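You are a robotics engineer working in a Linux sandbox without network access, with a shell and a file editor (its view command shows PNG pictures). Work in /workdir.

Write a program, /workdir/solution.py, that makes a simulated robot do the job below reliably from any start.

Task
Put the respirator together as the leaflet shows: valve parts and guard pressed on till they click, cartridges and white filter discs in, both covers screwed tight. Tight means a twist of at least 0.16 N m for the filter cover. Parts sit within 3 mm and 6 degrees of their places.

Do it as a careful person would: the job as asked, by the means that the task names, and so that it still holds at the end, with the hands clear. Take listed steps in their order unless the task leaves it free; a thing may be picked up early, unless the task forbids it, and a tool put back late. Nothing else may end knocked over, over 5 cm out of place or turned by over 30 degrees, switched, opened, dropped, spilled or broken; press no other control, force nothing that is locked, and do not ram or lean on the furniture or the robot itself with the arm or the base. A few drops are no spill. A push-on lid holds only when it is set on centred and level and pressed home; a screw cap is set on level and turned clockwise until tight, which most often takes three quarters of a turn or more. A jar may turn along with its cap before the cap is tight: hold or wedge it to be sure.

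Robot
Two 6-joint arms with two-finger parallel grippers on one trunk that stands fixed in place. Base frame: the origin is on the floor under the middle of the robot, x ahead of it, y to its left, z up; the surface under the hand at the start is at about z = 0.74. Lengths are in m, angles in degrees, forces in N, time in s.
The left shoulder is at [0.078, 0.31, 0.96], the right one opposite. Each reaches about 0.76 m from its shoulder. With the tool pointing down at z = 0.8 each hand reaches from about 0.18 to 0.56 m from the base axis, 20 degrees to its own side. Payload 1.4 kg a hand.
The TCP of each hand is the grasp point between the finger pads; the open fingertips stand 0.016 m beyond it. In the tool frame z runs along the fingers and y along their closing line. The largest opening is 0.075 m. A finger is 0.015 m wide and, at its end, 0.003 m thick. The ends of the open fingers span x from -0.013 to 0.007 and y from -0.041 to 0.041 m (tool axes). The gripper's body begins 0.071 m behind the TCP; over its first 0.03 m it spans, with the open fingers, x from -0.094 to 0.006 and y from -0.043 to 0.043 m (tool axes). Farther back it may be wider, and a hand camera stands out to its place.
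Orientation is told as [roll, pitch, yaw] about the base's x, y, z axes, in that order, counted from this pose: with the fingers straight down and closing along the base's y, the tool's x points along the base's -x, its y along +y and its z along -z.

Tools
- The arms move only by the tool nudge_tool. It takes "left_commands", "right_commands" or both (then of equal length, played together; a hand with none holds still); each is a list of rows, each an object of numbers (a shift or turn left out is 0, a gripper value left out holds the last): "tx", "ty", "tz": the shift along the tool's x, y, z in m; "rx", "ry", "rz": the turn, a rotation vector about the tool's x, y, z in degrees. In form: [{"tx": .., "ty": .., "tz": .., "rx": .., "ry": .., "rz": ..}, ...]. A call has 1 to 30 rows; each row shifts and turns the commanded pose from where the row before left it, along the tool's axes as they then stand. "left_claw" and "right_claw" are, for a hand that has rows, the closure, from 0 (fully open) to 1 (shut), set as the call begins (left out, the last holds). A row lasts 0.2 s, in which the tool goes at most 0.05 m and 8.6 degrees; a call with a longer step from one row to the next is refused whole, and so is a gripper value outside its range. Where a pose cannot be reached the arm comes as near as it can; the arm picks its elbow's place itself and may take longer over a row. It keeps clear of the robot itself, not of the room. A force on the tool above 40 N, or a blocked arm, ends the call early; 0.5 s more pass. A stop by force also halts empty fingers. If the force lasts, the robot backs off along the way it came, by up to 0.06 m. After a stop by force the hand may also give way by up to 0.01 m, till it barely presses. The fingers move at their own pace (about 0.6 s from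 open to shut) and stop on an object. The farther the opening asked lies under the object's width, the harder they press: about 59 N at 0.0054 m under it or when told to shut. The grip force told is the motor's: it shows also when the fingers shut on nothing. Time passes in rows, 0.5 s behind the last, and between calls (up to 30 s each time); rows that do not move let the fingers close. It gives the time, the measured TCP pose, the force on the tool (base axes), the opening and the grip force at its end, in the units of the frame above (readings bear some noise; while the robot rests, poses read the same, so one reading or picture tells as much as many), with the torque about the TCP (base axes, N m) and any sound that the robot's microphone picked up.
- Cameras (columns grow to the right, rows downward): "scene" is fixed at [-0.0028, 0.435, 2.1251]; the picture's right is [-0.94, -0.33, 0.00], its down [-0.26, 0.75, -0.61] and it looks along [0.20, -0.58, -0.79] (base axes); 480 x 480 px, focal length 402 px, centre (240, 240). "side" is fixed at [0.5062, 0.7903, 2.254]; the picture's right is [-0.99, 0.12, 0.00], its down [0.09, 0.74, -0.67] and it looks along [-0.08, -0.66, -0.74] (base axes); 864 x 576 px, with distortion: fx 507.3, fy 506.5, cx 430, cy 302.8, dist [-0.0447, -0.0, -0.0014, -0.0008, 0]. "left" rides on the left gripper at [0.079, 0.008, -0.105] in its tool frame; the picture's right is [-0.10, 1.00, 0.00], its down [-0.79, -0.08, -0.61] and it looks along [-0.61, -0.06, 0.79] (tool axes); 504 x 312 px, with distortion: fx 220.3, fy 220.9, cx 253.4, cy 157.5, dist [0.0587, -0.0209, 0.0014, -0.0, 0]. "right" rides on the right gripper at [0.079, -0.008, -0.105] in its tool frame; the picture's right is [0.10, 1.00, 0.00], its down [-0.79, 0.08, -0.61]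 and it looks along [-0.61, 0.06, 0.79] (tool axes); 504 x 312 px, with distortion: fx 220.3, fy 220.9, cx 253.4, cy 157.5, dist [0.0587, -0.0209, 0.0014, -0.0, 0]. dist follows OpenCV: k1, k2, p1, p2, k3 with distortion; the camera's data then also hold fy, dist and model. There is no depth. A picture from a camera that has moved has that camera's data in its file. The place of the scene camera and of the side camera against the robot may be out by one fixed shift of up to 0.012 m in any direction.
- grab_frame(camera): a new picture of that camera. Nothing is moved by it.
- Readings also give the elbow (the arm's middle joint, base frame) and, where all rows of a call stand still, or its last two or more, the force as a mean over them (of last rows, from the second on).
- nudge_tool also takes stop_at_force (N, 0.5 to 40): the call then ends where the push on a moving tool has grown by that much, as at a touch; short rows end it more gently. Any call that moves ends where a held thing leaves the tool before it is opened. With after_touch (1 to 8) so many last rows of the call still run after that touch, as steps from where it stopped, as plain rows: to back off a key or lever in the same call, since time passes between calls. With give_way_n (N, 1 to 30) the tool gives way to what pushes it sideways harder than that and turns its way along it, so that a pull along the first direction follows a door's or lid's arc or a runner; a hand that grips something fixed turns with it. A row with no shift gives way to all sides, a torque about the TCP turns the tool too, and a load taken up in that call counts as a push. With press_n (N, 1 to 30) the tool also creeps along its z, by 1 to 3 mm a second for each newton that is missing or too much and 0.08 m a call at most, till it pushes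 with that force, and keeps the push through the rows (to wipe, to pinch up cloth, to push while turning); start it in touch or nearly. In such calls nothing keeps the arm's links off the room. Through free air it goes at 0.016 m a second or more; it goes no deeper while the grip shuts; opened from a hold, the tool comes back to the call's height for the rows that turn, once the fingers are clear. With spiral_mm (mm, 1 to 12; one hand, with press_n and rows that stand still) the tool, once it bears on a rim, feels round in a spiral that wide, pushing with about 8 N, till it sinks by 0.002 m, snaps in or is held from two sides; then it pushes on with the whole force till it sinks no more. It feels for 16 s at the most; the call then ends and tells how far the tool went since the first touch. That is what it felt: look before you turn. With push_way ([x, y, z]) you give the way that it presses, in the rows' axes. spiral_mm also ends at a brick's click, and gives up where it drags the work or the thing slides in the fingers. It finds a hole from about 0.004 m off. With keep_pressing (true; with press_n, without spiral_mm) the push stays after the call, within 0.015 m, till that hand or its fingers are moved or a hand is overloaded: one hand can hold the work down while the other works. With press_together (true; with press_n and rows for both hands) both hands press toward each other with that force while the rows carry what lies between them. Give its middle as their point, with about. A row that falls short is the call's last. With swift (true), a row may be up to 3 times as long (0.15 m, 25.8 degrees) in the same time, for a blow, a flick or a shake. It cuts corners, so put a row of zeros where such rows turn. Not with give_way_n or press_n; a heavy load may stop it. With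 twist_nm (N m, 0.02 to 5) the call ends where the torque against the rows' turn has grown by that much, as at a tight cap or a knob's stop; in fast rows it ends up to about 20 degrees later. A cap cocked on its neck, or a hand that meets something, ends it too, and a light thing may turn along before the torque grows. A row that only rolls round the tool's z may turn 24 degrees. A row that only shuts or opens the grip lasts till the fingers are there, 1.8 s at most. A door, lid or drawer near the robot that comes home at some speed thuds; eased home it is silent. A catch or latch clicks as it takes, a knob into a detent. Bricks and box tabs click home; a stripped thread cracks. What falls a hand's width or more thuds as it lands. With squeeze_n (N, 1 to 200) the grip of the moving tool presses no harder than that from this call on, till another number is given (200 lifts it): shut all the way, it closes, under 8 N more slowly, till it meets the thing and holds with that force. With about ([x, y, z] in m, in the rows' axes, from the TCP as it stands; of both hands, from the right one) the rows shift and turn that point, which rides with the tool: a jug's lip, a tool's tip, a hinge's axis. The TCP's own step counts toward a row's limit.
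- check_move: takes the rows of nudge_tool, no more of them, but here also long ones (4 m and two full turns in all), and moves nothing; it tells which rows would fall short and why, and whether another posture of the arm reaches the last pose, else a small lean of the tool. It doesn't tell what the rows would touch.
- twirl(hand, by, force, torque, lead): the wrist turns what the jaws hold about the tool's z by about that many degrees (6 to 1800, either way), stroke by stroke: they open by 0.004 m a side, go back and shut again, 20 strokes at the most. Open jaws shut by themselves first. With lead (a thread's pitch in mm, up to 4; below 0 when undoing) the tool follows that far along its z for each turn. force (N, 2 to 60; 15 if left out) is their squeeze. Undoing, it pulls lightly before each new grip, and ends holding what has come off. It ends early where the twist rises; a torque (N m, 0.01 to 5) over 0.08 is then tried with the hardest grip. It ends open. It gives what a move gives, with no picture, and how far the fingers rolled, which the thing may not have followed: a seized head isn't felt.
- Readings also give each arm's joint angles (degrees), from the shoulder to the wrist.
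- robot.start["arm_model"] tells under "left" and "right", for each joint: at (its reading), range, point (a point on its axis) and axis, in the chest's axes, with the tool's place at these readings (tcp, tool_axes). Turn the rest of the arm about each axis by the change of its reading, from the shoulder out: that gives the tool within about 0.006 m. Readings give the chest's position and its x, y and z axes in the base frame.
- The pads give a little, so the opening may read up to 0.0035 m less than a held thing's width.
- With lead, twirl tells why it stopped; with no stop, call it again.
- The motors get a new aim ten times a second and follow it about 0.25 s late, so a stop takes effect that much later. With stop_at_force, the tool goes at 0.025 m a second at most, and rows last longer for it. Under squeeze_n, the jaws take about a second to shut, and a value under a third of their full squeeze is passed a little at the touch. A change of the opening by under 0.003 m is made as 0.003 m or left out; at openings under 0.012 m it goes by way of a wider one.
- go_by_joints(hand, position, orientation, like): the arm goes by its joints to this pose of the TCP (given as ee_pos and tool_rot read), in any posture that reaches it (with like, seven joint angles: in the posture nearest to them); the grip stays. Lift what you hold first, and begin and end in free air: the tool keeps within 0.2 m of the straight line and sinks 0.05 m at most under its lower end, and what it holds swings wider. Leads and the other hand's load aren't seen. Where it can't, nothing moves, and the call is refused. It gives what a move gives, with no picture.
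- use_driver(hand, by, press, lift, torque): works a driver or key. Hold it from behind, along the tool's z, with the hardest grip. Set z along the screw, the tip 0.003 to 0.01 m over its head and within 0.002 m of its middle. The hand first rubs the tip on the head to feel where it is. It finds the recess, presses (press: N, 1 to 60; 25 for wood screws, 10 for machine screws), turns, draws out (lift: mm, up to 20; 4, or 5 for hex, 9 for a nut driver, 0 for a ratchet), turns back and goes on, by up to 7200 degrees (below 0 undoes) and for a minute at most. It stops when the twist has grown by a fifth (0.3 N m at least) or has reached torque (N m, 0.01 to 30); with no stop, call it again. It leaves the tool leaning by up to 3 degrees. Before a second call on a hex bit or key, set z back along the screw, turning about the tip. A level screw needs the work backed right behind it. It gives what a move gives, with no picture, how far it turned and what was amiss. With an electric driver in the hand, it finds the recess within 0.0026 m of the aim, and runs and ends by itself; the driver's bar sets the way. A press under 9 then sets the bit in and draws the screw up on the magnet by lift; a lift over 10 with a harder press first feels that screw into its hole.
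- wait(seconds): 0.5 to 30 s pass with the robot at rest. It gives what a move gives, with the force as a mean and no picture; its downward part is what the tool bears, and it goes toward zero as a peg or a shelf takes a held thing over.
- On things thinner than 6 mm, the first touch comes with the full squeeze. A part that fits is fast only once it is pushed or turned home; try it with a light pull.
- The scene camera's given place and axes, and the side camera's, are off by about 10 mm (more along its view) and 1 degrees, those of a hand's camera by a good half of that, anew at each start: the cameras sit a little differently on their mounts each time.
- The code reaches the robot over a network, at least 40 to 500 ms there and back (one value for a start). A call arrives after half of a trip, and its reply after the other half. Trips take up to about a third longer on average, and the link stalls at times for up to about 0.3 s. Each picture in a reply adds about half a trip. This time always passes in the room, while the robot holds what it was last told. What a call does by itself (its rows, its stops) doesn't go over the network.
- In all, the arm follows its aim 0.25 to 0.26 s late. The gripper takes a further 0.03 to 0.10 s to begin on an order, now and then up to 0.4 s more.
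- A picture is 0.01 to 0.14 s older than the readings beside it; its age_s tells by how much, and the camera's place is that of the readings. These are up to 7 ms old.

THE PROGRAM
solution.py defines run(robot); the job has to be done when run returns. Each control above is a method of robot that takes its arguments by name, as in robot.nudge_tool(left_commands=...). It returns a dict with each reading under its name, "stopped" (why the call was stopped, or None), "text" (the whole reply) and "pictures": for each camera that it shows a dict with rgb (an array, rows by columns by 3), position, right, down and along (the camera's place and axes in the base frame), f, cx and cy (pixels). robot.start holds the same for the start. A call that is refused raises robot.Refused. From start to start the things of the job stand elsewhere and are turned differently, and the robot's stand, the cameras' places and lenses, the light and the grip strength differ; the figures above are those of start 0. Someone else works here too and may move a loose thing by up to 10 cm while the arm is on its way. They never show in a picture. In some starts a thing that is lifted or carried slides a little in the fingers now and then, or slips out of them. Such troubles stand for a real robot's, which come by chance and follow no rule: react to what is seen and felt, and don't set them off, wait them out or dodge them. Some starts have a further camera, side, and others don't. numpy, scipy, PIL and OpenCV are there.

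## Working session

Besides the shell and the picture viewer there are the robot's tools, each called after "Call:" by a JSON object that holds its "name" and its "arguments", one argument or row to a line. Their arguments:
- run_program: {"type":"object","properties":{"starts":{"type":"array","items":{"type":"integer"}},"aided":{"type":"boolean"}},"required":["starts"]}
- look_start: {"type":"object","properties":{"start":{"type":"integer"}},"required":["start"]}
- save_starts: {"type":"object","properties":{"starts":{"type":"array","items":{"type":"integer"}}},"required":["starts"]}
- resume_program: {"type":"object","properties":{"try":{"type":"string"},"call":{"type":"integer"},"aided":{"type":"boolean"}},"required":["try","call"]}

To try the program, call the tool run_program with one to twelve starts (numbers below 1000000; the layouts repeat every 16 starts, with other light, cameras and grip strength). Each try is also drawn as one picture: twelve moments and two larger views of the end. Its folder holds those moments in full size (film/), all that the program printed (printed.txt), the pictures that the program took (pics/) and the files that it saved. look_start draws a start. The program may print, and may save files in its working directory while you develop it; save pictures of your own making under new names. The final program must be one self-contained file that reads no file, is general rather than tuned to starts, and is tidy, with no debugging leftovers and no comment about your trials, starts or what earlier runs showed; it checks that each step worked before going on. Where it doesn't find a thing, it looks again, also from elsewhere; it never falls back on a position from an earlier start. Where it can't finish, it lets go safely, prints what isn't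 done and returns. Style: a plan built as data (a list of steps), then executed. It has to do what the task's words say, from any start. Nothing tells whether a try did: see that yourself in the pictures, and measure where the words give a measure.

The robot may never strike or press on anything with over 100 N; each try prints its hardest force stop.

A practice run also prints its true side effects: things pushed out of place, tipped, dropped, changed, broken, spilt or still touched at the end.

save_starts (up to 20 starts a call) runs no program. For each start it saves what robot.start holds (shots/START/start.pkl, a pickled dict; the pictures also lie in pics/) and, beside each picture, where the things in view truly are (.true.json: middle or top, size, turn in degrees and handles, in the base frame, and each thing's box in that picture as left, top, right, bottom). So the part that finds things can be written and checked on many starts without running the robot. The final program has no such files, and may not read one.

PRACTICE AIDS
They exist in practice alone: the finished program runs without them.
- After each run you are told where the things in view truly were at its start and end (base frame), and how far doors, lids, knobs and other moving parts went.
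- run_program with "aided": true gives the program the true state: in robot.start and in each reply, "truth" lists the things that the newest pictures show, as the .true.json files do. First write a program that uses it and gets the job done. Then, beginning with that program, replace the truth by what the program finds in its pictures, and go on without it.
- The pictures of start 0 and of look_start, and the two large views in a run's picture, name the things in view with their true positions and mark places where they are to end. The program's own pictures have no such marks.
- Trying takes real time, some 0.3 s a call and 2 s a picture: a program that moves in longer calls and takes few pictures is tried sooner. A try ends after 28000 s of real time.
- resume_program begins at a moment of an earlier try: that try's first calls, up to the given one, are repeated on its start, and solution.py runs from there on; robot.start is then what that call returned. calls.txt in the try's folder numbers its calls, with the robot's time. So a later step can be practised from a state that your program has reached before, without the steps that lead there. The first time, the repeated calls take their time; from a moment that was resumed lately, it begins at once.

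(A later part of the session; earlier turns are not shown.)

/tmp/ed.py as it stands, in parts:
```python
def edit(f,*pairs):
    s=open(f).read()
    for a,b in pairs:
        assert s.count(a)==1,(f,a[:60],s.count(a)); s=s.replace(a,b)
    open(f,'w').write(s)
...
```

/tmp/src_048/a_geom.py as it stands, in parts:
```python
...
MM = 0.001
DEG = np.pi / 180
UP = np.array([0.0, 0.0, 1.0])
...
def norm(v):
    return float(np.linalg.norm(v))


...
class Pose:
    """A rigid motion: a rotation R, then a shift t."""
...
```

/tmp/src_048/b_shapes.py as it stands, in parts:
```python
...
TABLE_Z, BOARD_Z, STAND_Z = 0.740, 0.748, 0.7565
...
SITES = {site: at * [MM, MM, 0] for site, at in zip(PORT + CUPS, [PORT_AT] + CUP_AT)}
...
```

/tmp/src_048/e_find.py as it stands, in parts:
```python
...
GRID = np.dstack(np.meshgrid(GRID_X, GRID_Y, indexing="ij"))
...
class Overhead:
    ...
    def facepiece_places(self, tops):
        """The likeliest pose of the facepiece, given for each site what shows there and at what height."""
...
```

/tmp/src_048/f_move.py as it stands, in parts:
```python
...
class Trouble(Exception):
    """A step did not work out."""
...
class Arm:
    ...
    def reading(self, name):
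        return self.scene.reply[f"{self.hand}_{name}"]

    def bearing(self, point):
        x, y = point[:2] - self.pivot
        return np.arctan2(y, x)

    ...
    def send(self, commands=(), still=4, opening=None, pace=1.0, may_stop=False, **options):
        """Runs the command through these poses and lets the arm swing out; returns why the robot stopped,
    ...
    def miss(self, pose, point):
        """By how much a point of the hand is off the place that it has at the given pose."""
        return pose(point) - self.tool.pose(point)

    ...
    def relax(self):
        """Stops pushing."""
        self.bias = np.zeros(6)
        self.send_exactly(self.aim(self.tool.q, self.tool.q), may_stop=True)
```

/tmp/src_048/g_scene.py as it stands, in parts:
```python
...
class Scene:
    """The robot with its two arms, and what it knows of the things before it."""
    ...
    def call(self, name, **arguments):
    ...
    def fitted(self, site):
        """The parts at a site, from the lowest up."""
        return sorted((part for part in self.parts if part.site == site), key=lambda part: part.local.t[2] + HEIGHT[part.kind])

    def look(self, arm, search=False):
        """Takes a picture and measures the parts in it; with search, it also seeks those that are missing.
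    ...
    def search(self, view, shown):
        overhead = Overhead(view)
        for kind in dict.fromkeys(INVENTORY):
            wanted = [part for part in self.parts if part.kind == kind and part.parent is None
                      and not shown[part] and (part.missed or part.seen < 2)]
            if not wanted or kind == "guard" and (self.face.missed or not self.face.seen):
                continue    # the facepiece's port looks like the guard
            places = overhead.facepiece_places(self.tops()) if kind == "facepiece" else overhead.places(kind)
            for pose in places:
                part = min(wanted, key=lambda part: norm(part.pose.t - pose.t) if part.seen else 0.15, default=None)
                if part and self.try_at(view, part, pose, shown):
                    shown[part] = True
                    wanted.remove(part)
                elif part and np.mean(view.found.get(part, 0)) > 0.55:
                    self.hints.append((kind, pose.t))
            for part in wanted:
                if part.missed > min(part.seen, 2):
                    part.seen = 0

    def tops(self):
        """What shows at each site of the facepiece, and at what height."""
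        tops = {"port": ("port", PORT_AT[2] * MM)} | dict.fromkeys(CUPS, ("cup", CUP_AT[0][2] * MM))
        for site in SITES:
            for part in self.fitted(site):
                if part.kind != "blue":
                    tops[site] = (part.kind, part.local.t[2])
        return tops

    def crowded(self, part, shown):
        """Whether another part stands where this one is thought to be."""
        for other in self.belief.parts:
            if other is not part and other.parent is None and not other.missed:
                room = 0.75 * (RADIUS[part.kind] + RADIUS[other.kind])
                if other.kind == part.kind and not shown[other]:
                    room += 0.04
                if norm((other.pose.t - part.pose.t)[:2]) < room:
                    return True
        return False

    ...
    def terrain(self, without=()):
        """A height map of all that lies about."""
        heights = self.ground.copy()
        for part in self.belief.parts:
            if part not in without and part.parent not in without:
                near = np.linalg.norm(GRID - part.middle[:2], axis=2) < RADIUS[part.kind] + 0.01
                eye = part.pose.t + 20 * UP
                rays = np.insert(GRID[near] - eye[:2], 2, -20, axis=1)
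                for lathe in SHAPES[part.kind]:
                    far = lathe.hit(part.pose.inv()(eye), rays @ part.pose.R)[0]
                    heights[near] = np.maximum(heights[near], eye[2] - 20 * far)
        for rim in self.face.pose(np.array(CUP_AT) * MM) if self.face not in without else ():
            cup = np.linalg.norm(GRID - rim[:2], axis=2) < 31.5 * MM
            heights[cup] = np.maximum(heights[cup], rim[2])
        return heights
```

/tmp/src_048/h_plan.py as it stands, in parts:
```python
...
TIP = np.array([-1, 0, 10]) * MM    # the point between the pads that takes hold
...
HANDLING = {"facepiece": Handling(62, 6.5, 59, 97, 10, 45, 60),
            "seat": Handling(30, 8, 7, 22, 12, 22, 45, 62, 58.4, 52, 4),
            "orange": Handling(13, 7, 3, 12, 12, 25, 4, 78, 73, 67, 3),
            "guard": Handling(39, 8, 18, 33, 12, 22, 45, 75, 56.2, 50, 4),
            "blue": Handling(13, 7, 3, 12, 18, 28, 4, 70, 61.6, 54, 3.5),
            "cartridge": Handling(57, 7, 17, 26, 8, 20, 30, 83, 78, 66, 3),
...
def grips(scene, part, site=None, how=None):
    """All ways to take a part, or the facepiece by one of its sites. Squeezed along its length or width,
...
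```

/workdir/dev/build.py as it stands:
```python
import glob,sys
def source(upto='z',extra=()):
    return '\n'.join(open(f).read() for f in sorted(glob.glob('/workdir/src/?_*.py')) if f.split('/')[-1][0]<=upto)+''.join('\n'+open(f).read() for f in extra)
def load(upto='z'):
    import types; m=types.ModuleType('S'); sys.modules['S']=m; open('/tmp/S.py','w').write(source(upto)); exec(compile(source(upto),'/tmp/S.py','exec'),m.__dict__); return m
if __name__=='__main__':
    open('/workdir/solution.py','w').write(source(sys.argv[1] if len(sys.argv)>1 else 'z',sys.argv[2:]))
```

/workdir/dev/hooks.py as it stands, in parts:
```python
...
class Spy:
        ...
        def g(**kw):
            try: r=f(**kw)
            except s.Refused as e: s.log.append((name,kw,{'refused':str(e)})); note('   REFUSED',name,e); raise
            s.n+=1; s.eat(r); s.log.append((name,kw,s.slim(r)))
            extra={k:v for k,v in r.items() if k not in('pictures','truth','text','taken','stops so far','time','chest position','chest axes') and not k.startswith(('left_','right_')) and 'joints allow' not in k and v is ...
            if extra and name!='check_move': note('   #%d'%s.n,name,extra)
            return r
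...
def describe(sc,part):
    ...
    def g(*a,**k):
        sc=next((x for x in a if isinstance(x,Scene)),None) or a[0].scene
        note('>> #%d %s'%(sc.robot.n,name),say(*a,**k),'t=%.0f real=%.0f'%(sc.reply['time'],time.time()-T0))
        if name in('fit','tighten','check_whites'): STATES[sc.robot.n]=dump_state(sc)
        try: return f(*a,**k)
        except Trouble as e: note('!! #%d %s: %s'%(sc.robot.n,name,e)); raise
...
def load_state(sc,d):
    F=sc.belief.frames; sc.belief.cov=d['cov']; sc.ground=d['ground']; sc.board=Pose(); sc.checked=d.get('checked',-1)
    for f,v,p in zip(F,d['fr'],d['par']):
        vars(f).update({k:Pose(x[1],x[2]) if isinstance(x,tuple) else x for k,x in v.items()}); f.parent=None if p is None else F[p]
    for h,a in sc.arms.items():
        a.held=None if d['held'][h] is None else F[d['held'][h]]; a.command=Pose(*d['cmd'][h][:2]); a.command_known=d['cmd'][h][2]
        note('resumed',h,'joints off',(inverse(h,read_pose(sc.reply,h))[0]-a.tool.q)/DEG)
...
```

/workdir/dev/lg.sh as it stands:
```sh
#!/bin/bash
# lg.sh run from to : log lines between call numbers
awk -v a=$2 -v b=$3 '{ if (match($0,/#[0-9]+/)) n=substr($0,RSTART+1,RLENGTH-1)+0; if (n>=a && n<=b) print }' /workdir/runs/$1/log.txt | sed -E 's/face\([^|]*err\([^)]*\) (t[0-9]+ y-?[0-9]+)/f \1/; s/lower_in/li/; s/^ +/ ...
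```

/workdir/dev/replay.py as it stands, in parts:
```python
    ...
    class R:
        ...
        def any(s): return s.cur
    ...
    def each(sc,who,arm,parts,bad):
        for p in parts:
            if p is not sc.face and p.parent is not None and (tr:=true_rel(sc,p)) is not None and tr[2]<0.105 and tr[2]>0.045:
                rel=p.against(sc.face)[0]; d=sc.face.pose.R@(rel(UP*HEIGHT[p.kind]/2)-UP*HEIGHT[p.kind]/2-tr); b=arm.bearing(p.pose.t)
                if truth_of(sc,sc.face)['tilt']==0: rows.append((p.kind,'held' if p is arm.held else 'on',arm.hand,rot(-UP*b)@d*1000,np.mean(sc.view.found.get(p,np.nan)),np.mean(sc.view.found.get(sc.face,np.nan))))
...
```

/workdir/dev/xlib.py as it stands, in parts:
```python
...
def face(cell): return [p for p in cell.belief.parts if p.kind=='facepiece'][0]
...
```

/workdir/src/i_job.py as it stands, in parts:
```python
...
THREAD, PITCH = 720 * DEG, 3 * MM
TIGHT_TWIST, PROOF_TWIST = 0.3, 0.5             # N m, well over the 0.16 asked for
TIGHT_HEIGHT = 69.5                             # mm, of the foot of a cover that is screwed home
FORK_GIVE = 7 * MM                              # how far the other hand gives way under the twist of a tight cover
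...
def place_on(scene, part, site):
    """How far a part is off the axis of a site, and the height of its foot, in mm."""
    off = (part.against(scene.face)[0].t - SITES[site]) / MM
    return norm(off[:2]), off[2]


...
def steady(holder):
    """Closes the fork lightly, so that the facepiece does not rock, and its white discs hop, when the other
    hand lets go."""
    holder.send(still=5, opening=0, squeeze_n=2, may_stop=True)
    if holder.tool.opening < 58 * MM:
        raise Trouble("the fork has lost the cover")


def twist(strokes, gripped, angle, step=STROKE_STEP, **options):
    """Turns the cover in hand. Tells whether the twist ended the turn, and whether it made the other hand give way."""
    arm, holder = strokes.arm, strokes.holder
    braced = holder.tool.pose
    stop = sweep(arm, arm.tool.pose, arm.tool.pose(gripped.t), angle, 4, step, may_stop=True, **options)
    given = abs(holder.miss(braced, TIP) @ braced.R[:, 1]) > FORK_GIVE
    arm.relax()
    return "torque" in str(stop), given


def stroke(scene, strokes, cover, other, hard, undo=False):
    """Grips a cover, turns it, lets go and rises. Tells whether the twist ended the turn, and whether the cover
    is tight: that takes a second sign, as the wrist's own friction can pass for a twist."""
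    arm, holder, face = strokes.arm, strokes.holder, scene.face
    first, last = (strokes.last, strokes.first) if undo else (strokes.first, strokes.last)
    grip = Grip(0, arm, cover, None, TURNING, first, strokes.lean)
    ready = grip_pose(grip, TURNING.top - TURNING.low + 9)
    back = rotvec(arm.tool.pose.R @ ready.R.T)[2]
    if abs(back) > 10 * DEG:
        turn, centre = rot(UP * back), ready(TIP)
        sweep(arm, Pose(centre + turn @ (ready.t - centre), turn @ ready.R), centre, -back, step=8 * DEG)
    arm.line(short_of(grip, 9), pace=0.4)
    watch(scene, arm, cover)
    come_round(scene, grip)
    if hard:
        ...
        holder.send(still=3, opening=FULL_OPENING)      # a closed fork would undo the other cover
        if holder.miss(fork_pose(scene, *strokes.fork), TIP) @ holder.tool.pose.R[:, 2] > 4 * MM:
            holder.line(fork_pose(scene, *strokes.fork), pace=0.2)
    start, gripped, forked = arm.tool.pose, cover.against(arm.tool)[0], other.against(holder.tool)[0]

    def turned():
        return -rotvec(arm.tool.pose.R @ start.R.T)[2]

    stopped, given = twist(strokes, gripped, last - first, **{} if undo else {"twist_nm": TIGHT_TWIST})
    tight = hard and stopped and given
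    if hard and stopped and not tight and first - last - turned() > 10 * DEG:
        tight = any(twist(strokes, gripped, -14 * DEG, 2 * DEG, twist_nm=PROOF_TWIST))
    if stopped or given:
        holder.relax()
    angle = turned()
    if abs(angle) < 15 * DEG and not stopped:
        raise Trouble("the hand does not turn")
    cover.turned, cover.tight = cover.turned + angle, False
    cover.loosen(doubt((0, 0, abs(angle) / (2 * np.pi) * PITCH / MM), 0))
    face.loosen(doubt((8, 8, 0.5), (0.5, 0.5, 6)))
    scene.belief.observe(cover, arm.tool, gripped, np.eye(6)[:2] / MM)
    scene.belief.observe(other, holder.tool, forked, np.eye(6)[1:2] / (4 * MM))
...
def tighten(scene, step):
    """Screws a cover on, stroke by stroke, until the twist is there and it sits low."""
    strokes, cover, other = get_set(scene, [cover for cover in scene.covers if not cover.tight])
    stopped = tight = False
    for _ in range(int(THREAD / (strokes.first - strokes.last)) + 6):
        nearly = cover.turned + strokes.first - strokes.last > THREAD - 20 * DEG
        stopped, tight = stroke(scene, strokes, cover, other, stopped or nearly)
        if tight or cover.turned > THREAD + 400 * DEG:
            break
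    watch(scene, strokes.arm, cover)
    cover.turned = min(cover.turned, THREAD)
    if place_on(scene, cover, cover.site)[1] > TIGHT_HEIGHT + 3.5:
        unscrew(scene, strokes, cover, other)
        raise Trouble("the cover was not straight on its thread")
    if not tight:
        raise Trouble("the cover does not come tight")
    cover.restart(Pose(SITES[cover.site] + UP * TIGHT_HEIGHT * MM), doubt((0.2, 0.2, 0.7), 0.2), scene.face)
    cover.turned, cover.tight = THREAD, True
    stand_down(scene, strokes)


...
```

```bash
cd /workdir; cat src/c_filter.py | sed -n 1,200p; cat dev/t75.py; python3 dev/t75.py 2>&1 | tail -12 | cut -c1-200
```

```text
# ---------------------------------------------------------------- what is known, and how well

JOINT_PLAY = np.array([0.15, 0, 0, 0, 0.08, 0.06]) * DEG
JOINT_DOUBT = np.array([1.5, 3, 3, 3, 1.5, 4]) * DEG


def doubt(shift_mm, turn_deg):
    """Six standard deviations; each argument is one number or three."""
    return np.r_[np.ones(3) * shift_mm * MM, np.ones(3) * turn_deg * DEG]


DRIFT = doubt(1.2, 0.2)


def camera_mount(hand):
    s = -SIDE[hand]
    axes = np.array([[0.098 * s, 0.995, 0], [-0.787, 0.077 * s, -0.612], [-0.609, 0.060 * s, 0.791]])
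    return Pose([0.079, -0.008 * s, -0.105], Rotation.from_matrix(axes.T).as_matrix())


def carried(jacobian, offset):
    """The Jacobian of a frame that rides at this offset on another."""
    return np.vstack([jacobian[:3] - skew(offset) @ jacobian[3:], jacobian[3:]])


def turned(R, jacobian):
    return np.vstack([R @ jacobian[:3], R @ jacobian[3:]])


class Frame:
    """Something whose pose against its parent (None: the base) is estimated."""

    def __init__(self, belief, pose, sigmas, parent=None):
        self.belief, self.local, self.parent = belief, pose, parent
        self.slot = belief.enrol(self, sigmas)

    def correct(self, step):
        self.local = self.local.nudged(step)

    @property
    def pose(self):
        return self.parent.pose @ self.local if self.parent else self.local

    def locate(self):
        """Its pose in the base frame, and how that changes with the filter's state."""
        base, jacobian = self.parent.locate() if self.parent else (Pose(), self.belief.blank())
        pose = base @ self.local
        jacobian = carried(jacobian, pose.t - base.t)
        jacobian[:, self.slot] += turned(base.R, np.eye(6))
        return pose, jacobian

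    def against(self, frame):
        """The same in another frame's axes."""
        pose, jacobian = self.locate()
        if frame is None:
            return pose, jacobian
        base, other = frame.locate()
        return base.inv() @ pose, turned(base.R.T, jacobian - carried(other, pose.t - base.t))

    def spread(self, frame=None):
        jacobian = self.against(frame)[1]
        return jacobian @ self.belief.cov @ jacobian.T

    def hand_to(self, parent):
        """From now on it rides on another parent."""
        self.local, jacobian = self.against(parent)
        self.parent = parent
        change = np.eye(len(self.belief.cov))
        change[self.slot] = jacobian
        self.belief.cov = change @ self.belief.cov @ change.T

    def loosen(self, sigmas):
        """It may have moved by about this much along its parent's axes."""
        self.belief.cov[self.slot, self.slot] += np.diag(sigmas ** 2)

    def restart(self, pose, sigmas, parent=None):
        self.local, self.parent = pose, parent
        self.belief.cov[self.slot, :] = self.belief.cov[:, self.slot] = 0
        self.loosen(sigmas)


class Tool(Frame):
    """Where a hand truly is: its joints' readings, their offsets, their play and a slow drift."""

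    def __init__(self, belief, hand, q):
        self.belief, self.hand, self.parent = belief, hand, None
        self.slot = belief.enrol(self, np.r_[JOINT_DOUBT, DRIFT])
        self.q, self.play, self.error = q, np.zeros(6), np.zeros(12)
        self.opening = 0.075
        self.camera = Frame(belief, camera_mount(hand), doubt(5, 0.6), self)

    def correct(self, step):
        self.error = self.error + step

    @property
    def pose(self):
        return forward(self.hand, self.q + self.error[:6] - self.play)[0].nudged(self.error[6:])

    def locate(self):
        pose, by_joint, _ = forward(self.hand, self.q + self.error[:6] - self.play)
        jacobian = self.belief.blank()
        jacobian[:, self.slot] = np.hstack([by_joint, np.eye(6)])
        return pose.nudged(self.error[6:]), jacobian

    def loosen(self, sigmas):
        self.belief.cov[self.slot, self.slot] += np.diag(np.r_[np.zeros(6), sigmas ** 2])

    def moved_to(self, q):
        kept = np.exp(-norm(q - self.q) / 0.8)
        self.play = np.clip(self.play + q - self.q, -JOINT_PLAY, JOINT_PLAY)
        self.q = q
        drift = slice(self.slot.start + 6, self.slot.stop)
        self.error[6:] *= kept
        self.belief.cov[drift, :] *= kept
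        self.belief.cov[:, drift] *= kept
        self.loosen(DRIFT * np.sqrt(1 - kept ** 2))

    def joints_for(self, pose):
        """What the joints read when the hand is truly at this pose, and the stretch left."""
        q, stretch = inverse(self.hand, pose.nudged(-self.error[6:]))
        return q - self.error[:6] + self.play, stretch


class Part(Frame):
    """A part of the respirator; its frame lies in the middle of its foot."""

    def __init__(self, belief, kind):
        super().__init__(belief, Pose(), np.zeros(6))
        self.kind = kind
        self.seen = 0       # in how many pictures since it was found; 0 while its place is unknown
        self.missed = 0     # in how many pictures in a row it should have shown, and did not
        self.site = None    # where on the facepiece it has been fitted
        self.firm = False   # whether it is done with, and counts as a piece of the facepiece
        self.turned = 0.0   # how far it has been screwed on
        self.tight = False
        self.fumbled = []   # the hand, heading and lean of each grip on it that has failed
        self.relaid = 0     # how often it had to be laid anew

    @property
    def middle(self):
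        return self.pose(UP * HEIGHT[self.kind] / 2)

    @property
    def squash(self):
        """The matrix by which the fingers flatten it."""
        if self.kind not in RUBBER or not isinstance(self.parent, Tool):
            return np.eye(3)
        closing = self.local.R[1]
        return np.eye(3) - np.clip(1 - self.parent.opening / KNOB, 0, 0.8) * np.outer(closing, closing)


class Belief:
    """An extended Kalman filter over all frames."""

    def __init__(self):
        self.cov = np.zeros((0, 0))
        self.frames = []

    @property
    def parts(self):
        """The parts whose places are known."""
        return [frame for frame in self.frames if isinstance(frame, Part) and frame.seen]

    def snapshot(self):
        return self.cov.copy(), [dict(vars(frame)) for frame in self.frames]

    def restore(self, snapshot):
        self.cov = snapshot[0].copy()
        for frame, state in zip(self.frames, snapshot[1]):
            vars(frame).update(state)

    def blank(self):
        return np.zeros((6, len(self.cov)))

    def enrol(self, frame, sigmas):
        slot = slice(len(self.cov), len(self.cov) + len(sigmas))
        self.cov = np.pad(self.cov, (0, len(sigmas)))
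        self.cov[slot, slot] = np.diag(sigmas ** 2)
        self.frames.append(frame)
        return slot

    def observe(self, thing, frame, pose, rows, values=0.0):
        """Takes in that rows @ (the step from 'pose' to the thing's pose in the frame) = values, give or take 1."""
        total = np.zeros(len(self.cov))
        for _ in range(2):
            now, jacobian = thing.against(frame)
            H = rows @ jacobian
            gain = np.linalg.solve(H @ self.cov @ H.T + np.eye(len(H)), H @ self.cov).T
            step = gain @ (values - rows @ pose.step_to(now) + H @ total) - total
            for each in self.frames:
                each.correct(step[each.slot])
            total += step
        rest = np.eye(len(self.cov)) - gain @ H
        self.cov = rest @ self.cov @ rest.T + gain @ gain.T
"""t75.py runs: drops"""
import sys,pickle,re,numpy as np
for run in sys.argv[1:]:
    try: txt=open(f'/workdir/runs/{run}/log.txt').read()
    except OSError: continue
    ns=sorted({int(m[1]) for m in re.finditer(r'#(\d+)[^\n]*(left the tool|has slipped out)',txt)}); ns=[n for i,n in enumerate(ns) if not i or n-ns[i-1]>8]
    takes=[(int(m[1]),m[2],m[3]) for m in re.finditer(r'^>> #(\d+) take (\w+) (\w+)',txt,re.M)]
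    if not ns: print(run,len(takes),'takes'); continue
    L=[l for l in pickle.load(open(f'/workdir/runs/{run}/log.pkl','rb')) if 'refused' not in l[2]]
    for n in ns:
        k,h,kind=[t for t in takes if t[0]<n][-1]; r=L[n][2]; rows=len(L[n][1].get(h+'_commands',[])); who=re.search(r'!! #%d (\w+)'%n,txt)
        key={'white':'white f','blue':'blue','orange':'orange','seat':'seat','guard':'guard','cover':'cover','cartridge':'cartr','facepiece':'facep'}[kind]
        before=[(t['centre'],t['tilt']) for l in L[:k] for t in l[2].get('truth') or [] if key in t['name']]
        after=[(tuple(t['centre']),t['tilt']) for l in L[n+1:n+90] for t in l[2].get('truth') or [] if key in t['name'] and all(np.linalg.norm(np.subtract(t['centre'],b[0]))>0.002 for b in before[-12:])]
        print(run,len(takes),'takes; #%d'%n,'take',[t[0] for t in takes].index(k),kind,who and who[1],'rows',rows,str(r.get('stopped'))[11:17],'tcp',np.round(r.get(h+'_ee_pos',[0]),3),r.get('heard'),'->',after[:1])
```

```bash
cd /workdir; ls runs | grep -E "^04[3-9]" | tr '\n' ' '; echo; python3 dev/t75.py $(ls runs | grep -E "^04[0-9]") 2>&1 | grep -v " takes$" | cut -c1-220
```

```text
043_start27 044_start33 044_start36 044_start40 044_start41 044_start42 044_start43 044_start44 044_start45 044_start46 044_start47 045_start40 046_start46 047_start50 047_start53 047_start56 047_start57 047_start58 047_start59 047_start60 047_start61 047_start62 047_start63 048_start56 049_start53 049_start64 049_start65 049_start66 049_start67 049_start68 049_start70 049_start72 049_start73 049_start74 
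044_start46 14 takes; #615 take 9 white take rows 9 row 3  tcp [ 0.363 -0.308  0.776] None -> [((0.363, -0.3, 0.758), 0)]
047_start50 19 takes; #476 take 4 facepiece put_down rows 30 row 16 tcp [ 0.438 -0.05   0.878] None -> [((0.431, -0.037, 0.791), 4)]
047_start58 15 takes; #751 take 8 cartridge take rows 10 row 6  tcp [0.632 0.173 0.832] None -> [((0.628, 0.172, 0.761), 0)]
047_start58 15 takes; #802 take 9 cartridge lower_in rows 8 row 8  tcp [0.619 0.176 0.911] thud -> [((0.624, 0.174, 0.761), 0)]
049_start64 17 takes; #1543 take 12 cover None rows 5 row 2  tcp [ 0.363 -0.119  0.852] None -> [((0.432, -0.053, 0.834), 0)]
049_start65 20 takes; #1478 take 17 cover take rows 9 row 8  tcp [ 0.593 -0.428  0.834] None -> [((0.626, -0.432, 0.757), 0)]
049_start67 13 takes; #705 take 8 white take rows 9 row 3  tcp [ 0.378 -0.263  0.776] None -> [((0.377, -0.249, 0.758), 0)]
049_start74 7 takes; #617 take 6 blue lower_in rows 6 row 4  tcp [ 0.389 -0.001  0.87 ] None -> [((0.407, -0.008, 0.813), 22)]
```

```bash
cd /workdir; cat dev/replay.py | head -60; python3 - <<'EOF'
import pickle,cv2,numpy as np
L=[l for l in pickle.load(open('/workdir/runs/049_start74/log.pkl','rb')) if 'refused' not in l[2]]
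ims=[]
for n in (622,625,628,632):
    p=list(L[n][2]['pictures'].values())[0]; im=cv2.imdecode(np.frombuffer(p['rgb'],np.uint8),1)[::-1,::-1]
    ims.append(cv2.resize(im,None,fx=1.5,fy=1.5,interpolation=cv2.INTER_CUBIC))
cv2.imwrite('/tmp/a.jpg',np.vstack([np.hstack(ims[:2]),np.hstack(ims[2:])]))
EOF
```

```text
"""replay.py run [upto] : re-runs the estimator on a logged try with the present sources; writes /tmp/rp_<run>.txt and .pkl"""
import sys,os,pickle,io; sys.path.insert(0,'/workdir/dev')
import build; S=build.load('z')
src=open('/workdir/dev/hooks.py').read(); src=src[:src.index('_watch=watch')].replace("LOG=open('log.txt','w')","")
exec(src,S.__dict__); H=open('/workdir/dev/hooks.py').read(); exec(H[H.index('def dump_state'):H.index('swap=dict')],S.__dict__); S.note=lambda *a:None; from S import *
def replay(run,upto=10**9,each=None,out=None,since='first'):
    L=pickle.load(open(f'/workdir/runs/{run}/log.pkl','rb')); OPS,ground=pickle.load(open(f'/workdir/runs/{run}/ops.pkl','rb'))
    class R:
        start=L[0][2]; i=1; seen=[]; n=0
        def next(s):
            name,kw,r=L[s.i]; s.i+=1; s.n+='refused' not in r
            if r.get('truth'): s.seen=r['truth']
            return name,r
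        def grab_frame(s,camera):
            name,r=s.next(); assert name=='grab_frame'; p=r['pictures'][camera]
            return {'pictures':{camera:{**p,'rgb':cv2.imdecode(np.frombuffer(p['rgb'],np.uint8),1)[...,::-1]}}}
        def any(s): return s.cur
        def wait(s,seconds):
            if L[s.i][0]=='wait': s.cur=s.next()[1]
            return getattr(s,'cur',s.start)
    rb=R(); sc=Scene(rb); sc.ground=ground; rec=[]; fresh={}
    if run>='031' and (st:=pickle.load(open(f'/workdir/runs/{run}/states.pkl','rb'))[since])['ground'] is not None:
        while since!='first' and rb.n<since:
            nm,r=rb.next()
            if 'time' in r: rb.cur=r; sc.call('any')
        load_state(sc,st)
    OPS=[o for o in OPS if o[1]>rb.i or since=='first']
    def obj(x):
        if isinstance(x,tuple) and x and isinstance(x[0],str) and x[0][0]=='@':
            return {'@part':lambda:sc.parts[x[1]],'@tool':lambda:sc.arms[x[1]].tool,'@arm':lambda:sc.arms[x[1]],'@scene':lambda:sc,'@belief':lambda:sc.belief,'@pose':lambda:Pose(x[1],x[2])}[x[0]]()
        return x
    for name,at,a,k,state,held,who,line in OPS:
        if sum('refused' not in x[2] for x in L[1:at])>=upto+(each is not None): break
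        while rb.i<at:
            nm,r=rb.next()
            if 'time' in r: rb.cur=r; sc.call('any')
        if rb.n>upto: break
        a=[obj(x) for x in a]
        for p,st in zip(sc.parts,state):
            was=p.firm; p.site=st[0]; p.firm=st[2] if len(st)>2 else bool(p.site and p.kind!='cover' and fresh.get(p,0)<=0)
            if run<'031' and p.kind=='white' and p.site and not getattr(p,'pinned',0) and who not in('leave_on','let_go'):
                p.pinned=1; p.restart(Pose([*p.local.t[:2],0.0935]),doubt((0.7,0.7,0.2),0.2) if not os.environ.get('FIRMW') else doubt(0,0),sc.face)
            if os.environ.get('FIRMW') and getattr(p,'pinned',0) and p.site: p.firm=True
        if run<'031' and os.environ.get('CALM') and who=='lower_in' and name=='loosen' and (h:=next(x.held for x in sc.arms.values() if x.held)).against(sc.face)[0].t[2]>{'cover':.082,'white':.097,'cartridge':.08,'guard':.06}.get(h.kind,0): continue
        for h,x in held.items(): sc.arms[h].held=obj(x)
        if name=='restart': fresh[a[0]]=2
        if name=='watch':
            SHARES.clear(); bad=''
            try: S.watch(*a,**k)
            except Trouble as e: bad=' !!'
            for p in fresh: fresh[p]-=1
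            txt='#%d %s %s '%(rb.n,who,a[1].hand[0])+' | '.join(describe(sc,p)+' s'+','.join(SHARES.get(p,[])) for p in a[2:]+[q for q in sc.parts if q not in a[2:] and (q is a[1].held or who=='leave_on' and q.site and not q.firm)])+bad
            if out: print(txt,file=out,flush=True)
            if each: each(sc,who,a[1],a[2:]+[q for q in sc.parts if q not in a[2:] and (q is a[1].held or who=='leave_on' and q.site and not q.firm)],bad)
        else:
            getattr(a[0],name)(*a[1:],**k)
            if name=='look' and out: print('#%d search'%rb.n,' '.join('%s%d/%d'%(p.kind[:2],p.seen,p.missed) for p in sc.parts if not p.site),file=out,flush=True)
    while rb.n<upto<10**9 and rb.i<len(L):
        nm,r=rb.next()
        if 'time' in r: rb.cur=r; sc.call('any')
```

View /tmp/a.jpg

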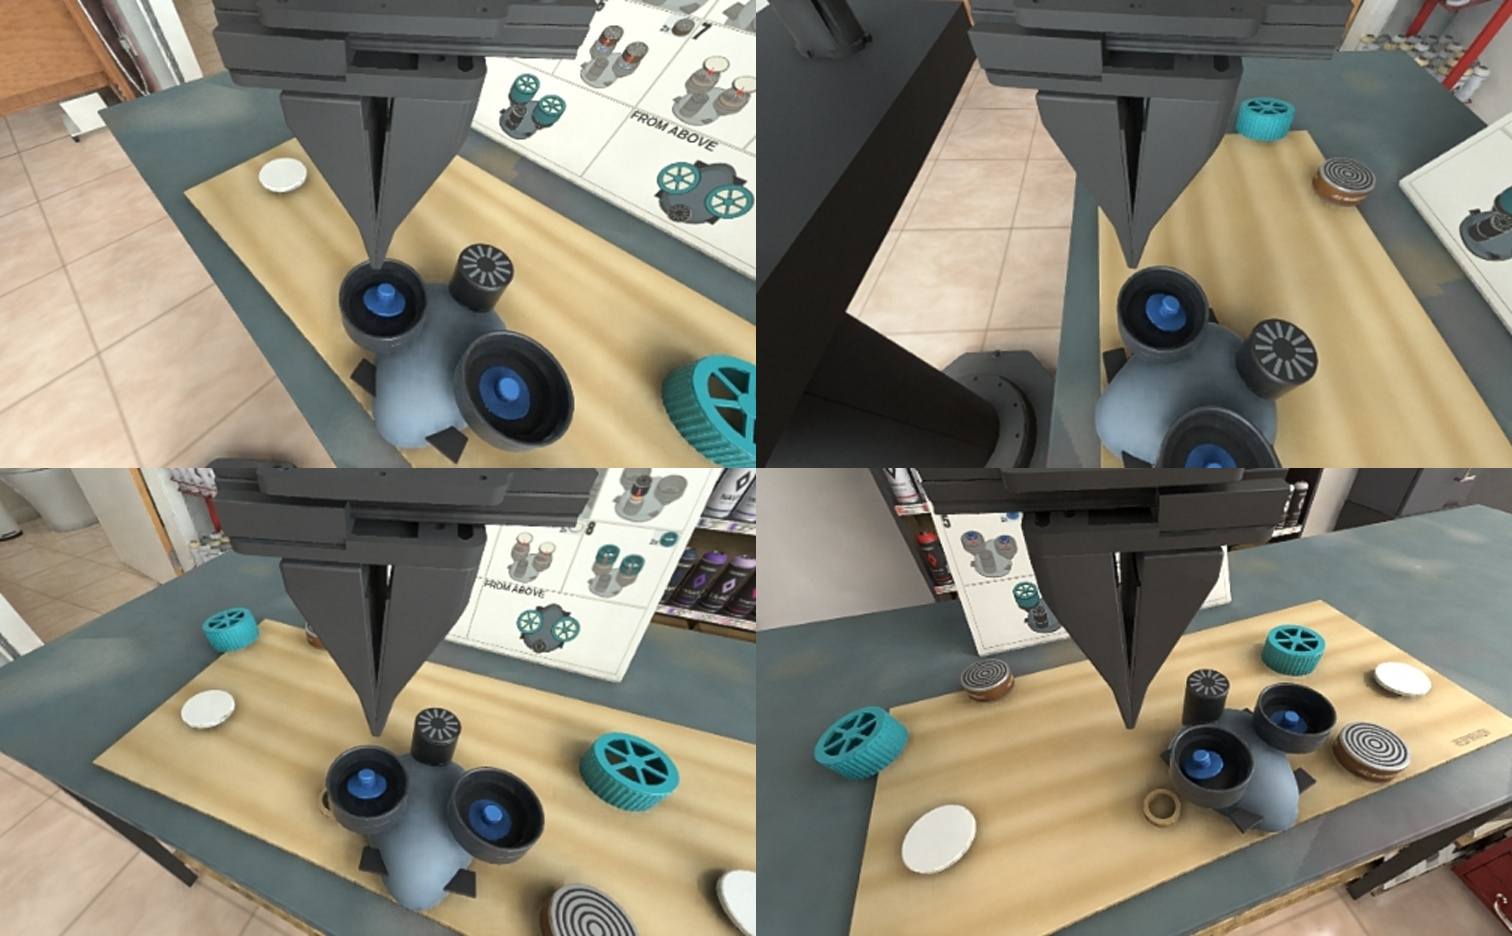

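```bash
cd /workdir; cat > /tmp/e2.py <<'EOF'
import sys; sys.path.insert(0,'/workdir/dev')
from ed import *
edit('src/g_scene.py',
('''            places = overhead.facepiece_places(self.tops()) if kind == "facepiece" else overhead.places(kind)
            for pose in places:
''','''            if kind == "facepiece":
                places = overhead.facepiece_places(self.tops())
            else:
                places = overhead.places(kind) + [pose for part in wanted for pose in self.perches(part)]
            for pose in places:
'''),
('''    def tops(self):
''','''    def perches(self, part):
        """Where a part that was lost over the facepiece may lie on it."""
        z = (HANDLING[part.kind].entry + HANDLING[part.kind].seated) / 2 * MM
        places = [self.face.pose(SITES[site] + UP * z) for site in SITES
                  if all(each.kind != part.kind for each in self.fitted(site))]
        return [Pose(place) for place in places
                if self.board and part.pose.t[2] > place[2] - 0.02 and norm((place - part.pose.t)[:2]) < 0.045]

    def tops(self):
'''),
('''            cup = np.linalg.norm(GRID - rim[:2], axis=2) < 31.5 * MM
            heights[cup]''','''            out = np.linalg.norm(GRID - rim[:2], axis=2) / MM
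            hollow = any(norm((part.pose.t - rim)[:2]) < 25 * MM for part in without)
            cup = (out < 31.5 + hollow) & (out > 30 if hollow else True)
            heights[cup]'''))
edit('src/i_job.py',
('''    holder.send(still=5, opening=0, squeeze_n=2, may_stop=True)
    if holder.tool.opening < 58 * MM:
        raise Trouble("the fork has lost the cover")
''','''    holder.send(still=5, opening=0, squeeze_n=2, may_stop=True)
'''),
('''    """Turns the cover in hand. Tells whether the twist ended the turn, and whether it made the other hand give way."""
''','''    """Turns the cover in hand. Tells whether the twist ended the turn, and whether it shows otherwise:
    it makes the other hand give way, or is still read at rest."""
'''),
('''    given = abs(holder.miss(braced, TIP) @ braced.R[:, 1]) > FORK_GIVE
    arm.relax()
    return "torque" in str(stop), given
''','''    shown = abs(holder.miss(braced, TIP) @ braced.R[:, 1]) > FORK_GIVE or arm.reading("torque")[2] > TIGHT_TWIST
    arm.relax()
    return "torque" in str(stop), shown
'''),
('''    arm, holder, face = strokes.arm, strokes.holder, scene.face
    first, last =''','''    arm, holder, face = strokes.arm, strokes.holder, scene.face
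    if holder.tool.opening < 62 * MM:
        raise Trouble("the fork has lost the cover")
    first, last ='''),
('''    stopped, given = twist(strokes, gripped, last - first, **{} if undo else {"twist_nm": TIGHT_TWIST})
    tight = hard and stopped and given
''','''    stopped, shown = twist(strokes, gripped, last - first, **{} if undo else {"twist_nm": TIGHT_TWIST})
    tight = hard and stopped and shown
'''),
('    if stopped or given:\n','    if stopped or shown:\n'),
('''    stopped = tight = False
    for _ in range(int(THREAD / (strokes.first - strokes.last)) + 6):
        nearly = cover.turned + strokes.first - strokes.last > THREAD - 20 * DEG
        stopped, tight = stroke(scene, strokes, cover, other, stopped or nearly)
        if tight or cover.turned > THREAD + 400 * DEG:
            break
''','''    hard = stopped = tight = False
    while not (hard and stopped) and cover.turned < THREAD + 400 * DEG:
        hard = stopped or cover.turned + strokes.first - strokes.last > THREAD - 20 * DEG
        stopped, tight = stroke(scene, strokes, cover, other, hard)
'''),
('    if place_on(scene, cover, cover.site)[1] > TIGHT_HEIGHT + 3.5:\n','    if (tight or not stopped) and place_on(scene, cover, cover.site)[1] > TIGHT_HEIGHT + 3.5:\n'),
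('"the cover does not come tight"','"the cover is not surely tight"'))
EOF
python3 /tmp/e2.py; tail -12 dev/replay.py; cat > dev/t81.py <<'EOF'
"""free clockwise sweeps: torque read at the end"""
import sys,pickle,glob,numpy as np
T=[]
for f in sorted(glob.glob('/workdir/runs/04[479]_*/log.txt')):
    import re
    for l in open(f):
        m=re.search(r'sweep F.*Tz (-?[0-9.]+) .* yaw (-?\d+) w6\d\.\d g(\d+)',l)
        if m and int(m[2])<-90: T.append((float(m[1]),int(m[3])))
T=np.array(T); print(len(T),np.percentile(T[:,0],[1,10,50,90,99,100]).round(2))
EOF
python3 dev/t81.py
```

```text
    rows=[]
    def each(sc,who,arm,parts,bad):
        for p in parts:
            if p is not sc.face and p.parent is not None and (tr:=true_rel(sc,p)) is not None and tr[2]<0.105 and tr[2]>0.045:
                rel=p.against(sc.face)[0]; d=sc.face.pose.R@(rel(UP*HEIGHT[p.kind]/2)-UP*HEIGHT[p.kind]/2-tr); b=arm.bearing(p.pose.t)
                if truth_of(sc,sc.face)['tilt']==0: rows.append((p.kind,'held' if p is arm.held else 'on',arm.hand,rot(-UP*b)@d*1000,np.mean(sc.view.found.get(p,np.nan)),np.mean(sc.view.found.get(sc.face,np.nan))))
    replay(run,upto,each,open('/tmp/rp_%s.txt'%run,'w')); pickle.dump(rows,open('/tmp/rp_%s.pkl'%run,'wb')); return rows
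def table(rows):
    for key in dict.fromkeys(r[:3] for r in rows):
        x=[r for r in rows if r[:3]==key]; d=np.array([r[3] for r in x]); print('%-9s %-4s %-5s n%3d  out/side/z'%(*key,len(x)),f1(d.mean(0)),'sd',f1(d.std(0)),'share min %.2f face %.2f'%(np.nanmin([r[4] for r in x]+[1]),np.nanmin([r[5] for r in x]+[1])))
if __name__=='__main__':
    table(biases(sys.argv[1],int(sys.argv[2]) if len(sys.argv)>2 else 10**9))
208 [0.03 0.05 0.08 0.11 0.16 0.24]
```

```bash
cd /workdir; cat > dev/t82.py <<'EOF'
import sys; sys.path.insert(0,'/workdir/dev')
from replay import *
import replay as R
L=[l for l in pickle.load(open('/workdir/runs/049_start74/log.pkl','rb')) if 'refused' not in l[2]]
st=pickle.load(open('/workdir/runs/049_start74/states.pkl','rb'))[619]
class RB:
    start=L[619][2]; n=619; seen=[]
    def any(s): return L[s.n][2]
    def wait(s,seconds): return L[s.n-1][2]
    def grab_frame(s,camera):
        p=L[s.n][2]['pictures'][camera]; s.seen=L[s.n][2]['truth']
        return {'pictures':{camera:{**p,'rgb':cv2.imdecode(np.frombuffer(p['rgb'],np.uint8),1)[...,::-1]}}}
rb=RB(); sc=Scene(rb); load_state(sc,st); b=[p for p in sc.parts if p.kind=='blue' and not p.site][0]
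print(b.pose.t,b.seen,[p.t for p in sc.perches(b)])
for n in range(620,640):
    rb.n=n
    if L[n][0]=='grab_frame':
        sc.look(sc.arms[L[n][1]['camera']],True); print(n,b.seen,b.missed,describe(sc,b),np.mean(sc.view.found.get(b,0)))
    elif L[n][0]!='wait' and 'time' in L[n][2]: sc.call('any')
G=grips(sc,b); print(len(G)); print([(g.arm.hand,round(g.cost,1),g.lean,round((g.heading-g.arm.bearing(b.pose.t))/DEG)) for g in G[:8]])
EOF
OMP_NUM_THREADS=1 python3 dev/t82.py
```

```text
[ 0.4 -0.   0.8] 0 [array([ 0.4, -0. ,  0.8])]
622 0 0 blue on(0.2 0.1 88.8) t3.6 true(1.9 -7.5 59.0) t22 0.0
625 0 0 blue on(0.3 0.1 88.6) t2.9 true(1.9 -7.5 59.0) t22 0.0
628 0 0 blue on(-0.3 0.1 88.6) t3.2 true(1.9 -7.5 59.0) t22 0.0
632 0 0 blue on(-0.3 0.1 89.1) t3.1 true(1.9 -7.5 59.0) t22 0.0
636 0 0 blue on(-0.3 0.0 89.2) t3.1 true(1.9 -7.5 59.0) t22 0.0
691
[('left', np.float64(0.0), 18, 0), ('right', np.float64(0.0), 18, 0), ('left', np.float64(0.2), 18, -10), ('left', np.float64(0.2), 18, 10), ('right', np.float64(0.2), 18, -10), ('right', np.float64(0.2), 18, 10), ('left', np.float64(0.3), 18, -20), ('left', np.float64(0.3), 18, 20)]
```

```bash
cd /workdir; cat > /tmp/e3.py <<'EOF'
import sys; sys.path.insert(0,'/workdir/dev')
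from ed import *
edit('src/g_scene.py',
('''            if other is not part and other.parent is None and not other.missed:
''','''            if other is not part and other.parent is None and not other.missed and part.pose.t[2] < BOARD_Z + 0.04:
'''))
EOF
python3 /tmp/e3.py; OMP_NUM_THREADS=1 python3 dev/t82.py
```

```text
[ 0.4 -0.   0.8] 0 [array([ 0.4, -0. ,  0.8])]
622 1 0 blue on(1.9 -5.4 58.5) t17.5 true(1.9 -7.5 59.0) t22 0.9761904761904762
625 2 0 blue on(2.8 -6.5 55.4) t18.7 true(1.9 -7.5 59.0) t22 1.0
628 3 0 blue on(2.0 -5.9 57.3) t19.0 true(1.9 -7.5 59.0) t22 1.0
632 4 0 blue on(1.6 -5.5 58.5) t19.7 true(1.9 -7.5 59.0) t22 1.0
636 5 0 blue on(1.6 -5.5 58.6) t19.9 true(1.9 -7.5 59.0) t22 1.0
124
[('right', np.float64(2.5), 26, 0), ('right', np.float64(2.7), 26, -10), ('right', np.float64(3.0), 30, 0), ('right', np.float64(3.2), 38, -10), ('right', np.float64(3.2), 30, -10), ('right', np.float64(3.2), 30, 10), ('right', np.float64(3.3), 30, -20), ('right', np.float64(3.5), 34, 0)]
```

```bash
cd /workdir; cat dev/res.py; echo 'PLAN=PLAN[:6]' > dev/x_six.py; python3 dev/res.py 049_start74 619 dev/x_six.py; tail -3 solution.py | cut -c1-100
```

```text
"""res.py run call [extra.py] : builds solution.py so that it resumes this run at this call"""
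import sys,os,pickle,base64,zlib; sys.path.insert(0,'/workdir/dev'); os.environ['FIRMW']='1'
RUN,n=sys.argv[1],int(sys.argv[2]); cache=f'/tmp/state_{RUN}_{n}.pkl'
if os.path.exists(f'/workdir/runs/{RUN}/states.pkl'): st=pickle.load(open(f'/workdir/runs/{RUN}/states.pkl','rb'))[n]
elif os.path.exists(cache): st=pickle.load(open(cache,'rb'))
else:
    from replay import *
    sc=replay(RUN,n)
    for p in sc.parts: p.firm=bool(p.site)
    src=open('/workdir/dev/jq.py').read(); exec(src[src.index('def track'):src.index('if __name__')])
    for h,a in sc.arms.items(): a.command=[c for k,_,c,_,_ in track(RUN,h) if k<=n][-1]; a.command_known=True
    st=dump_state(sc); pickle.dump(st,open(cache,'wb')); print([(p.kind,p.site,p.seen) for p in sc.parts])
import build
open('/workdir/solution.py','w').write(build.source('z',['/workdir/dev/hooks.py']+sys.argv[3:])+'\nRESUME=%r\n'%base64.b85encode(zlib.compress(pickle.dumps(st))))
PLAN=PLAN[:6]

RESUME=b'c%009_dA!5_rF<2Qj(NNLqul7K2~=2$QB|qdynjuWN(pOWR;O|5GA8R6ltIkQW=$$`u2I>{(*k@Uf1jXp<jCDa_N3}o
```

Call:
{"name": "resume_program", "arguments": {
  "try": "049_start74",
  "call": 619,
  "aided": true
}}

```text
start 74: the program ran to its end; ended at 882 s after 134 calls; force stops 0; side effects: none; picture: runs/050_start74/film.png
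truly, at the start (base frame, m): respirator facepiece middle [0.539, -0.024, 0.787], turned 73.0 degrees; filter cartridge middle [0.635, 0.17, 0.761], turned 109.0 degrees; white filter disc middle [0.444, 0.217, 0.758], turned -88.0 degrees; filter cartridge middle [0.39, -0.19, 0.761], turned 178.0 degrees; white filter disc middle [0.464, -0.313, 0.758], turned -88.0 degrees; valve seat middle [0.406, 0.025, 0.761], turned -88.0 degrees; orange valve disc middle [0.404, -0.05, 0.754], turned -88.0 degrees; valve guard middle [0.412, -0.125, 0.765], turned -88.0 degrees; blue valve disc middle [0.357, 0.106, 0.754], turned -141.0 degrees; filter cover middle [0.578, 0.296, 0.763], turned 49.0 degrees; blue valve disc middle [0.663, -0.335, 0.754], turned 144.0 degrees; filter cover middle [0.551, -0.223, 0.765], turned -108.0 degrees; respirator board middle [0.504, -0.046, 0.748], turned -88.0 degrees
truly, at the end (base frame, m): respirator facepiece middle [0.421, -0.057, 0.787], turned 103.0 degrees; filter cartridge middle [0.635, 0.17, 0.761], turned 109.0 degrees; white filter disc middle [0.444, 0.217, 0.758], turned -88.0 degrees; filter cartridge middle [0.39, -0.19, 0.761], turned 178.0 degrees; white filter disc middle [0.464, -0.313, 0.758], turned -88.0 degrees; valve seat middle [0.472, -0.045, 0.811], turned 9.0 degrees; orange valve disc middle [0.472, -0.045, 0.821], turned 19.0 degrees; valve guard middle [0.472, -0.045, 0.815], turned 26.0 degrees; blue valve disc middle [0.422, -0.106, 0.808], turned -168.0 degrees; filter cover middle [0.578, 0.296, 0.763], turned 49.0 degrees; blue valve disc middle [0.401, -0.012, 0.808], turned -162.0 degrees; filter cover middle [0.552, -0.222, 0.765], turned -108.0 degrees
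The respirator is put together.
```

```bash
cd /workdir; dev/lg.sh 049_start65 180 425 150 | grep -E "^#[0-9]+ (li|descend)|>>|!!" | sed -E 's/f t[0-9]+ y-?[0-9]+ //' | head -50
```

```text
>> #180 li port in hand(1.7 -0.2 18.4)(-13 -0 -56) t=222 real=264
#184 li:1739 r s80 | oran on(-0.2 -1.9 142.7) t1.3 true(-0.9 -1.3 144.0) t1 s100 F(-3 -1 -1) w6.8
#187 li:1742 r s91 | oran on(0.1 -0.1 98.1) t3.1 true(0.2 -0.3 99.0) t3 s100 F(1 0 1) w6.8
#190 li:1742 r s93 | oran on(0.3 -0.5 82.7) t2.3 true(0.1 -1.3 84.0) t3 s100 F(1 0 1) w12.6
#229 li:1761 r s90 | oran on(-1.3 3.1 71.8) t18.0 true(-2.6 4.8 72.0) t20 s51!,51!,100 F(-3 -1 2) w12.6
#234 descend:1726 r s90 | oran on(-1.5 3.6 71.2) t20.4 true(-2.6 4.8 72.0) t25 s93 F(-4 -2 4) w12.6
#238 li:1771 r s90 | oran on(-1.5 3.6 71.2) t21.3 true(-2.6 4.8 72.0) t25 s93 F(-2 -1 4) w12.6
#240 li:1778 r s87 | oran on(-0.7 2.0 72.8) t21.3 true(-2.6 4.8 72.0) t25 s94 F(-2 -1 4) w12.6
#257 li:1761 r s88 | oran on(0.1 0.0 72.5) t21.9 true(-1.7 2.7 72.0) t24 s100 F(-4 -2 2) w12.6
#281 li:1761 r s89 | oran on(0.5 -1.7 71.1) t20.3 true(-0.7 1.7 71.0) t18 s100 F(-4 -2 1) w12.6
#286 descend:1726 r s88 | oran on(0.3 -1.1 70.9) t18.6 true(-0.7 1.7 71.0) t17 s100 F(-4 -1 4) w12.6
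#290 li:1771 r s85 | oran on(1.1 -2.7 70.0) t17.6 true(0.2 0.7 70.0) t7 s78 F(0 0 3) w12.6
#292 li:1778 r s82 | oran on(2.0 -4.6 72.2) t15.5 true(0.2 0.7 70.0) t7 s86 F(0 0 2) w12.6
#314 li:1761 r s89 | oran on(-2.0 4.4 73.7) t9.2 true(-3.5 7.8 72.0) t19 s67 F(-3 -1 3) w12.6
#334 li:1761 r s89 | oran on(-1.7 1.3 72.9) t22.8 true(-2.6 4.8 72.0) t26 s45!,45!,91 F(-3 -1 3) w12.6
#352 li:1761 r s90 | oran on(0.5 2.7 72.5) t23.6 true(-0.6 5.7 73.0) t27 s88 F(-1 -0 2) w12.6
#367 li:1761 r s91 | oran on(-1.6 -0.6 73.4) t24.4 true(-1.7 1.7 74.0) t28 s88 F(-3 -2 2) w12.6
#377 li:1761 r s88 | oran on(1.3 0.6 73.6) t24.9 true(1.3 2.6 74.0) t28 s88 F(-2 -1 2) w12.6
#394 li:1761 r s91 | oran on(-1.5 0.6 71.5) t24.7 true(-1.7 2.7 73.0) t28 s87 F(-2 -1 1) w12.6
#399 descend:1726 r s90 | oran on(-1.2 0.6 70.9) t24.0 true(-1.7 2.7 72.0) t25 s96 F(-5 -2 3) w12.6
#403 li:1771 r s91 | oran on(-1.2 0.9 70.7) t23.3 true(-1.7 2.7 72.0) t24 s100 F(1 0 4) w12.6
#405 li:1778 r s90 | oran on(-0.4 -0.8 72.6) t22.2 true(-1.7 2.7 72.0) t24 s100 F(1 0 4) w12.6
#422 li:1761 r s89 | oran on(0.5 2.5 72.9) t20.8 true(-0.6 5.7 73.0) t24 s100 F(-3 -1 2) w12.6
!! #423 li: the orange valve disc does not go into its place
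!! #423 fit: the orange valve disc does not go into its place
>> #423 recover  t=410 real=632
>> #424 fit press the orange disc onto the seat's pin t=412 real=635
>> #425 put_down (415 -260 767) t=412 real=635
```

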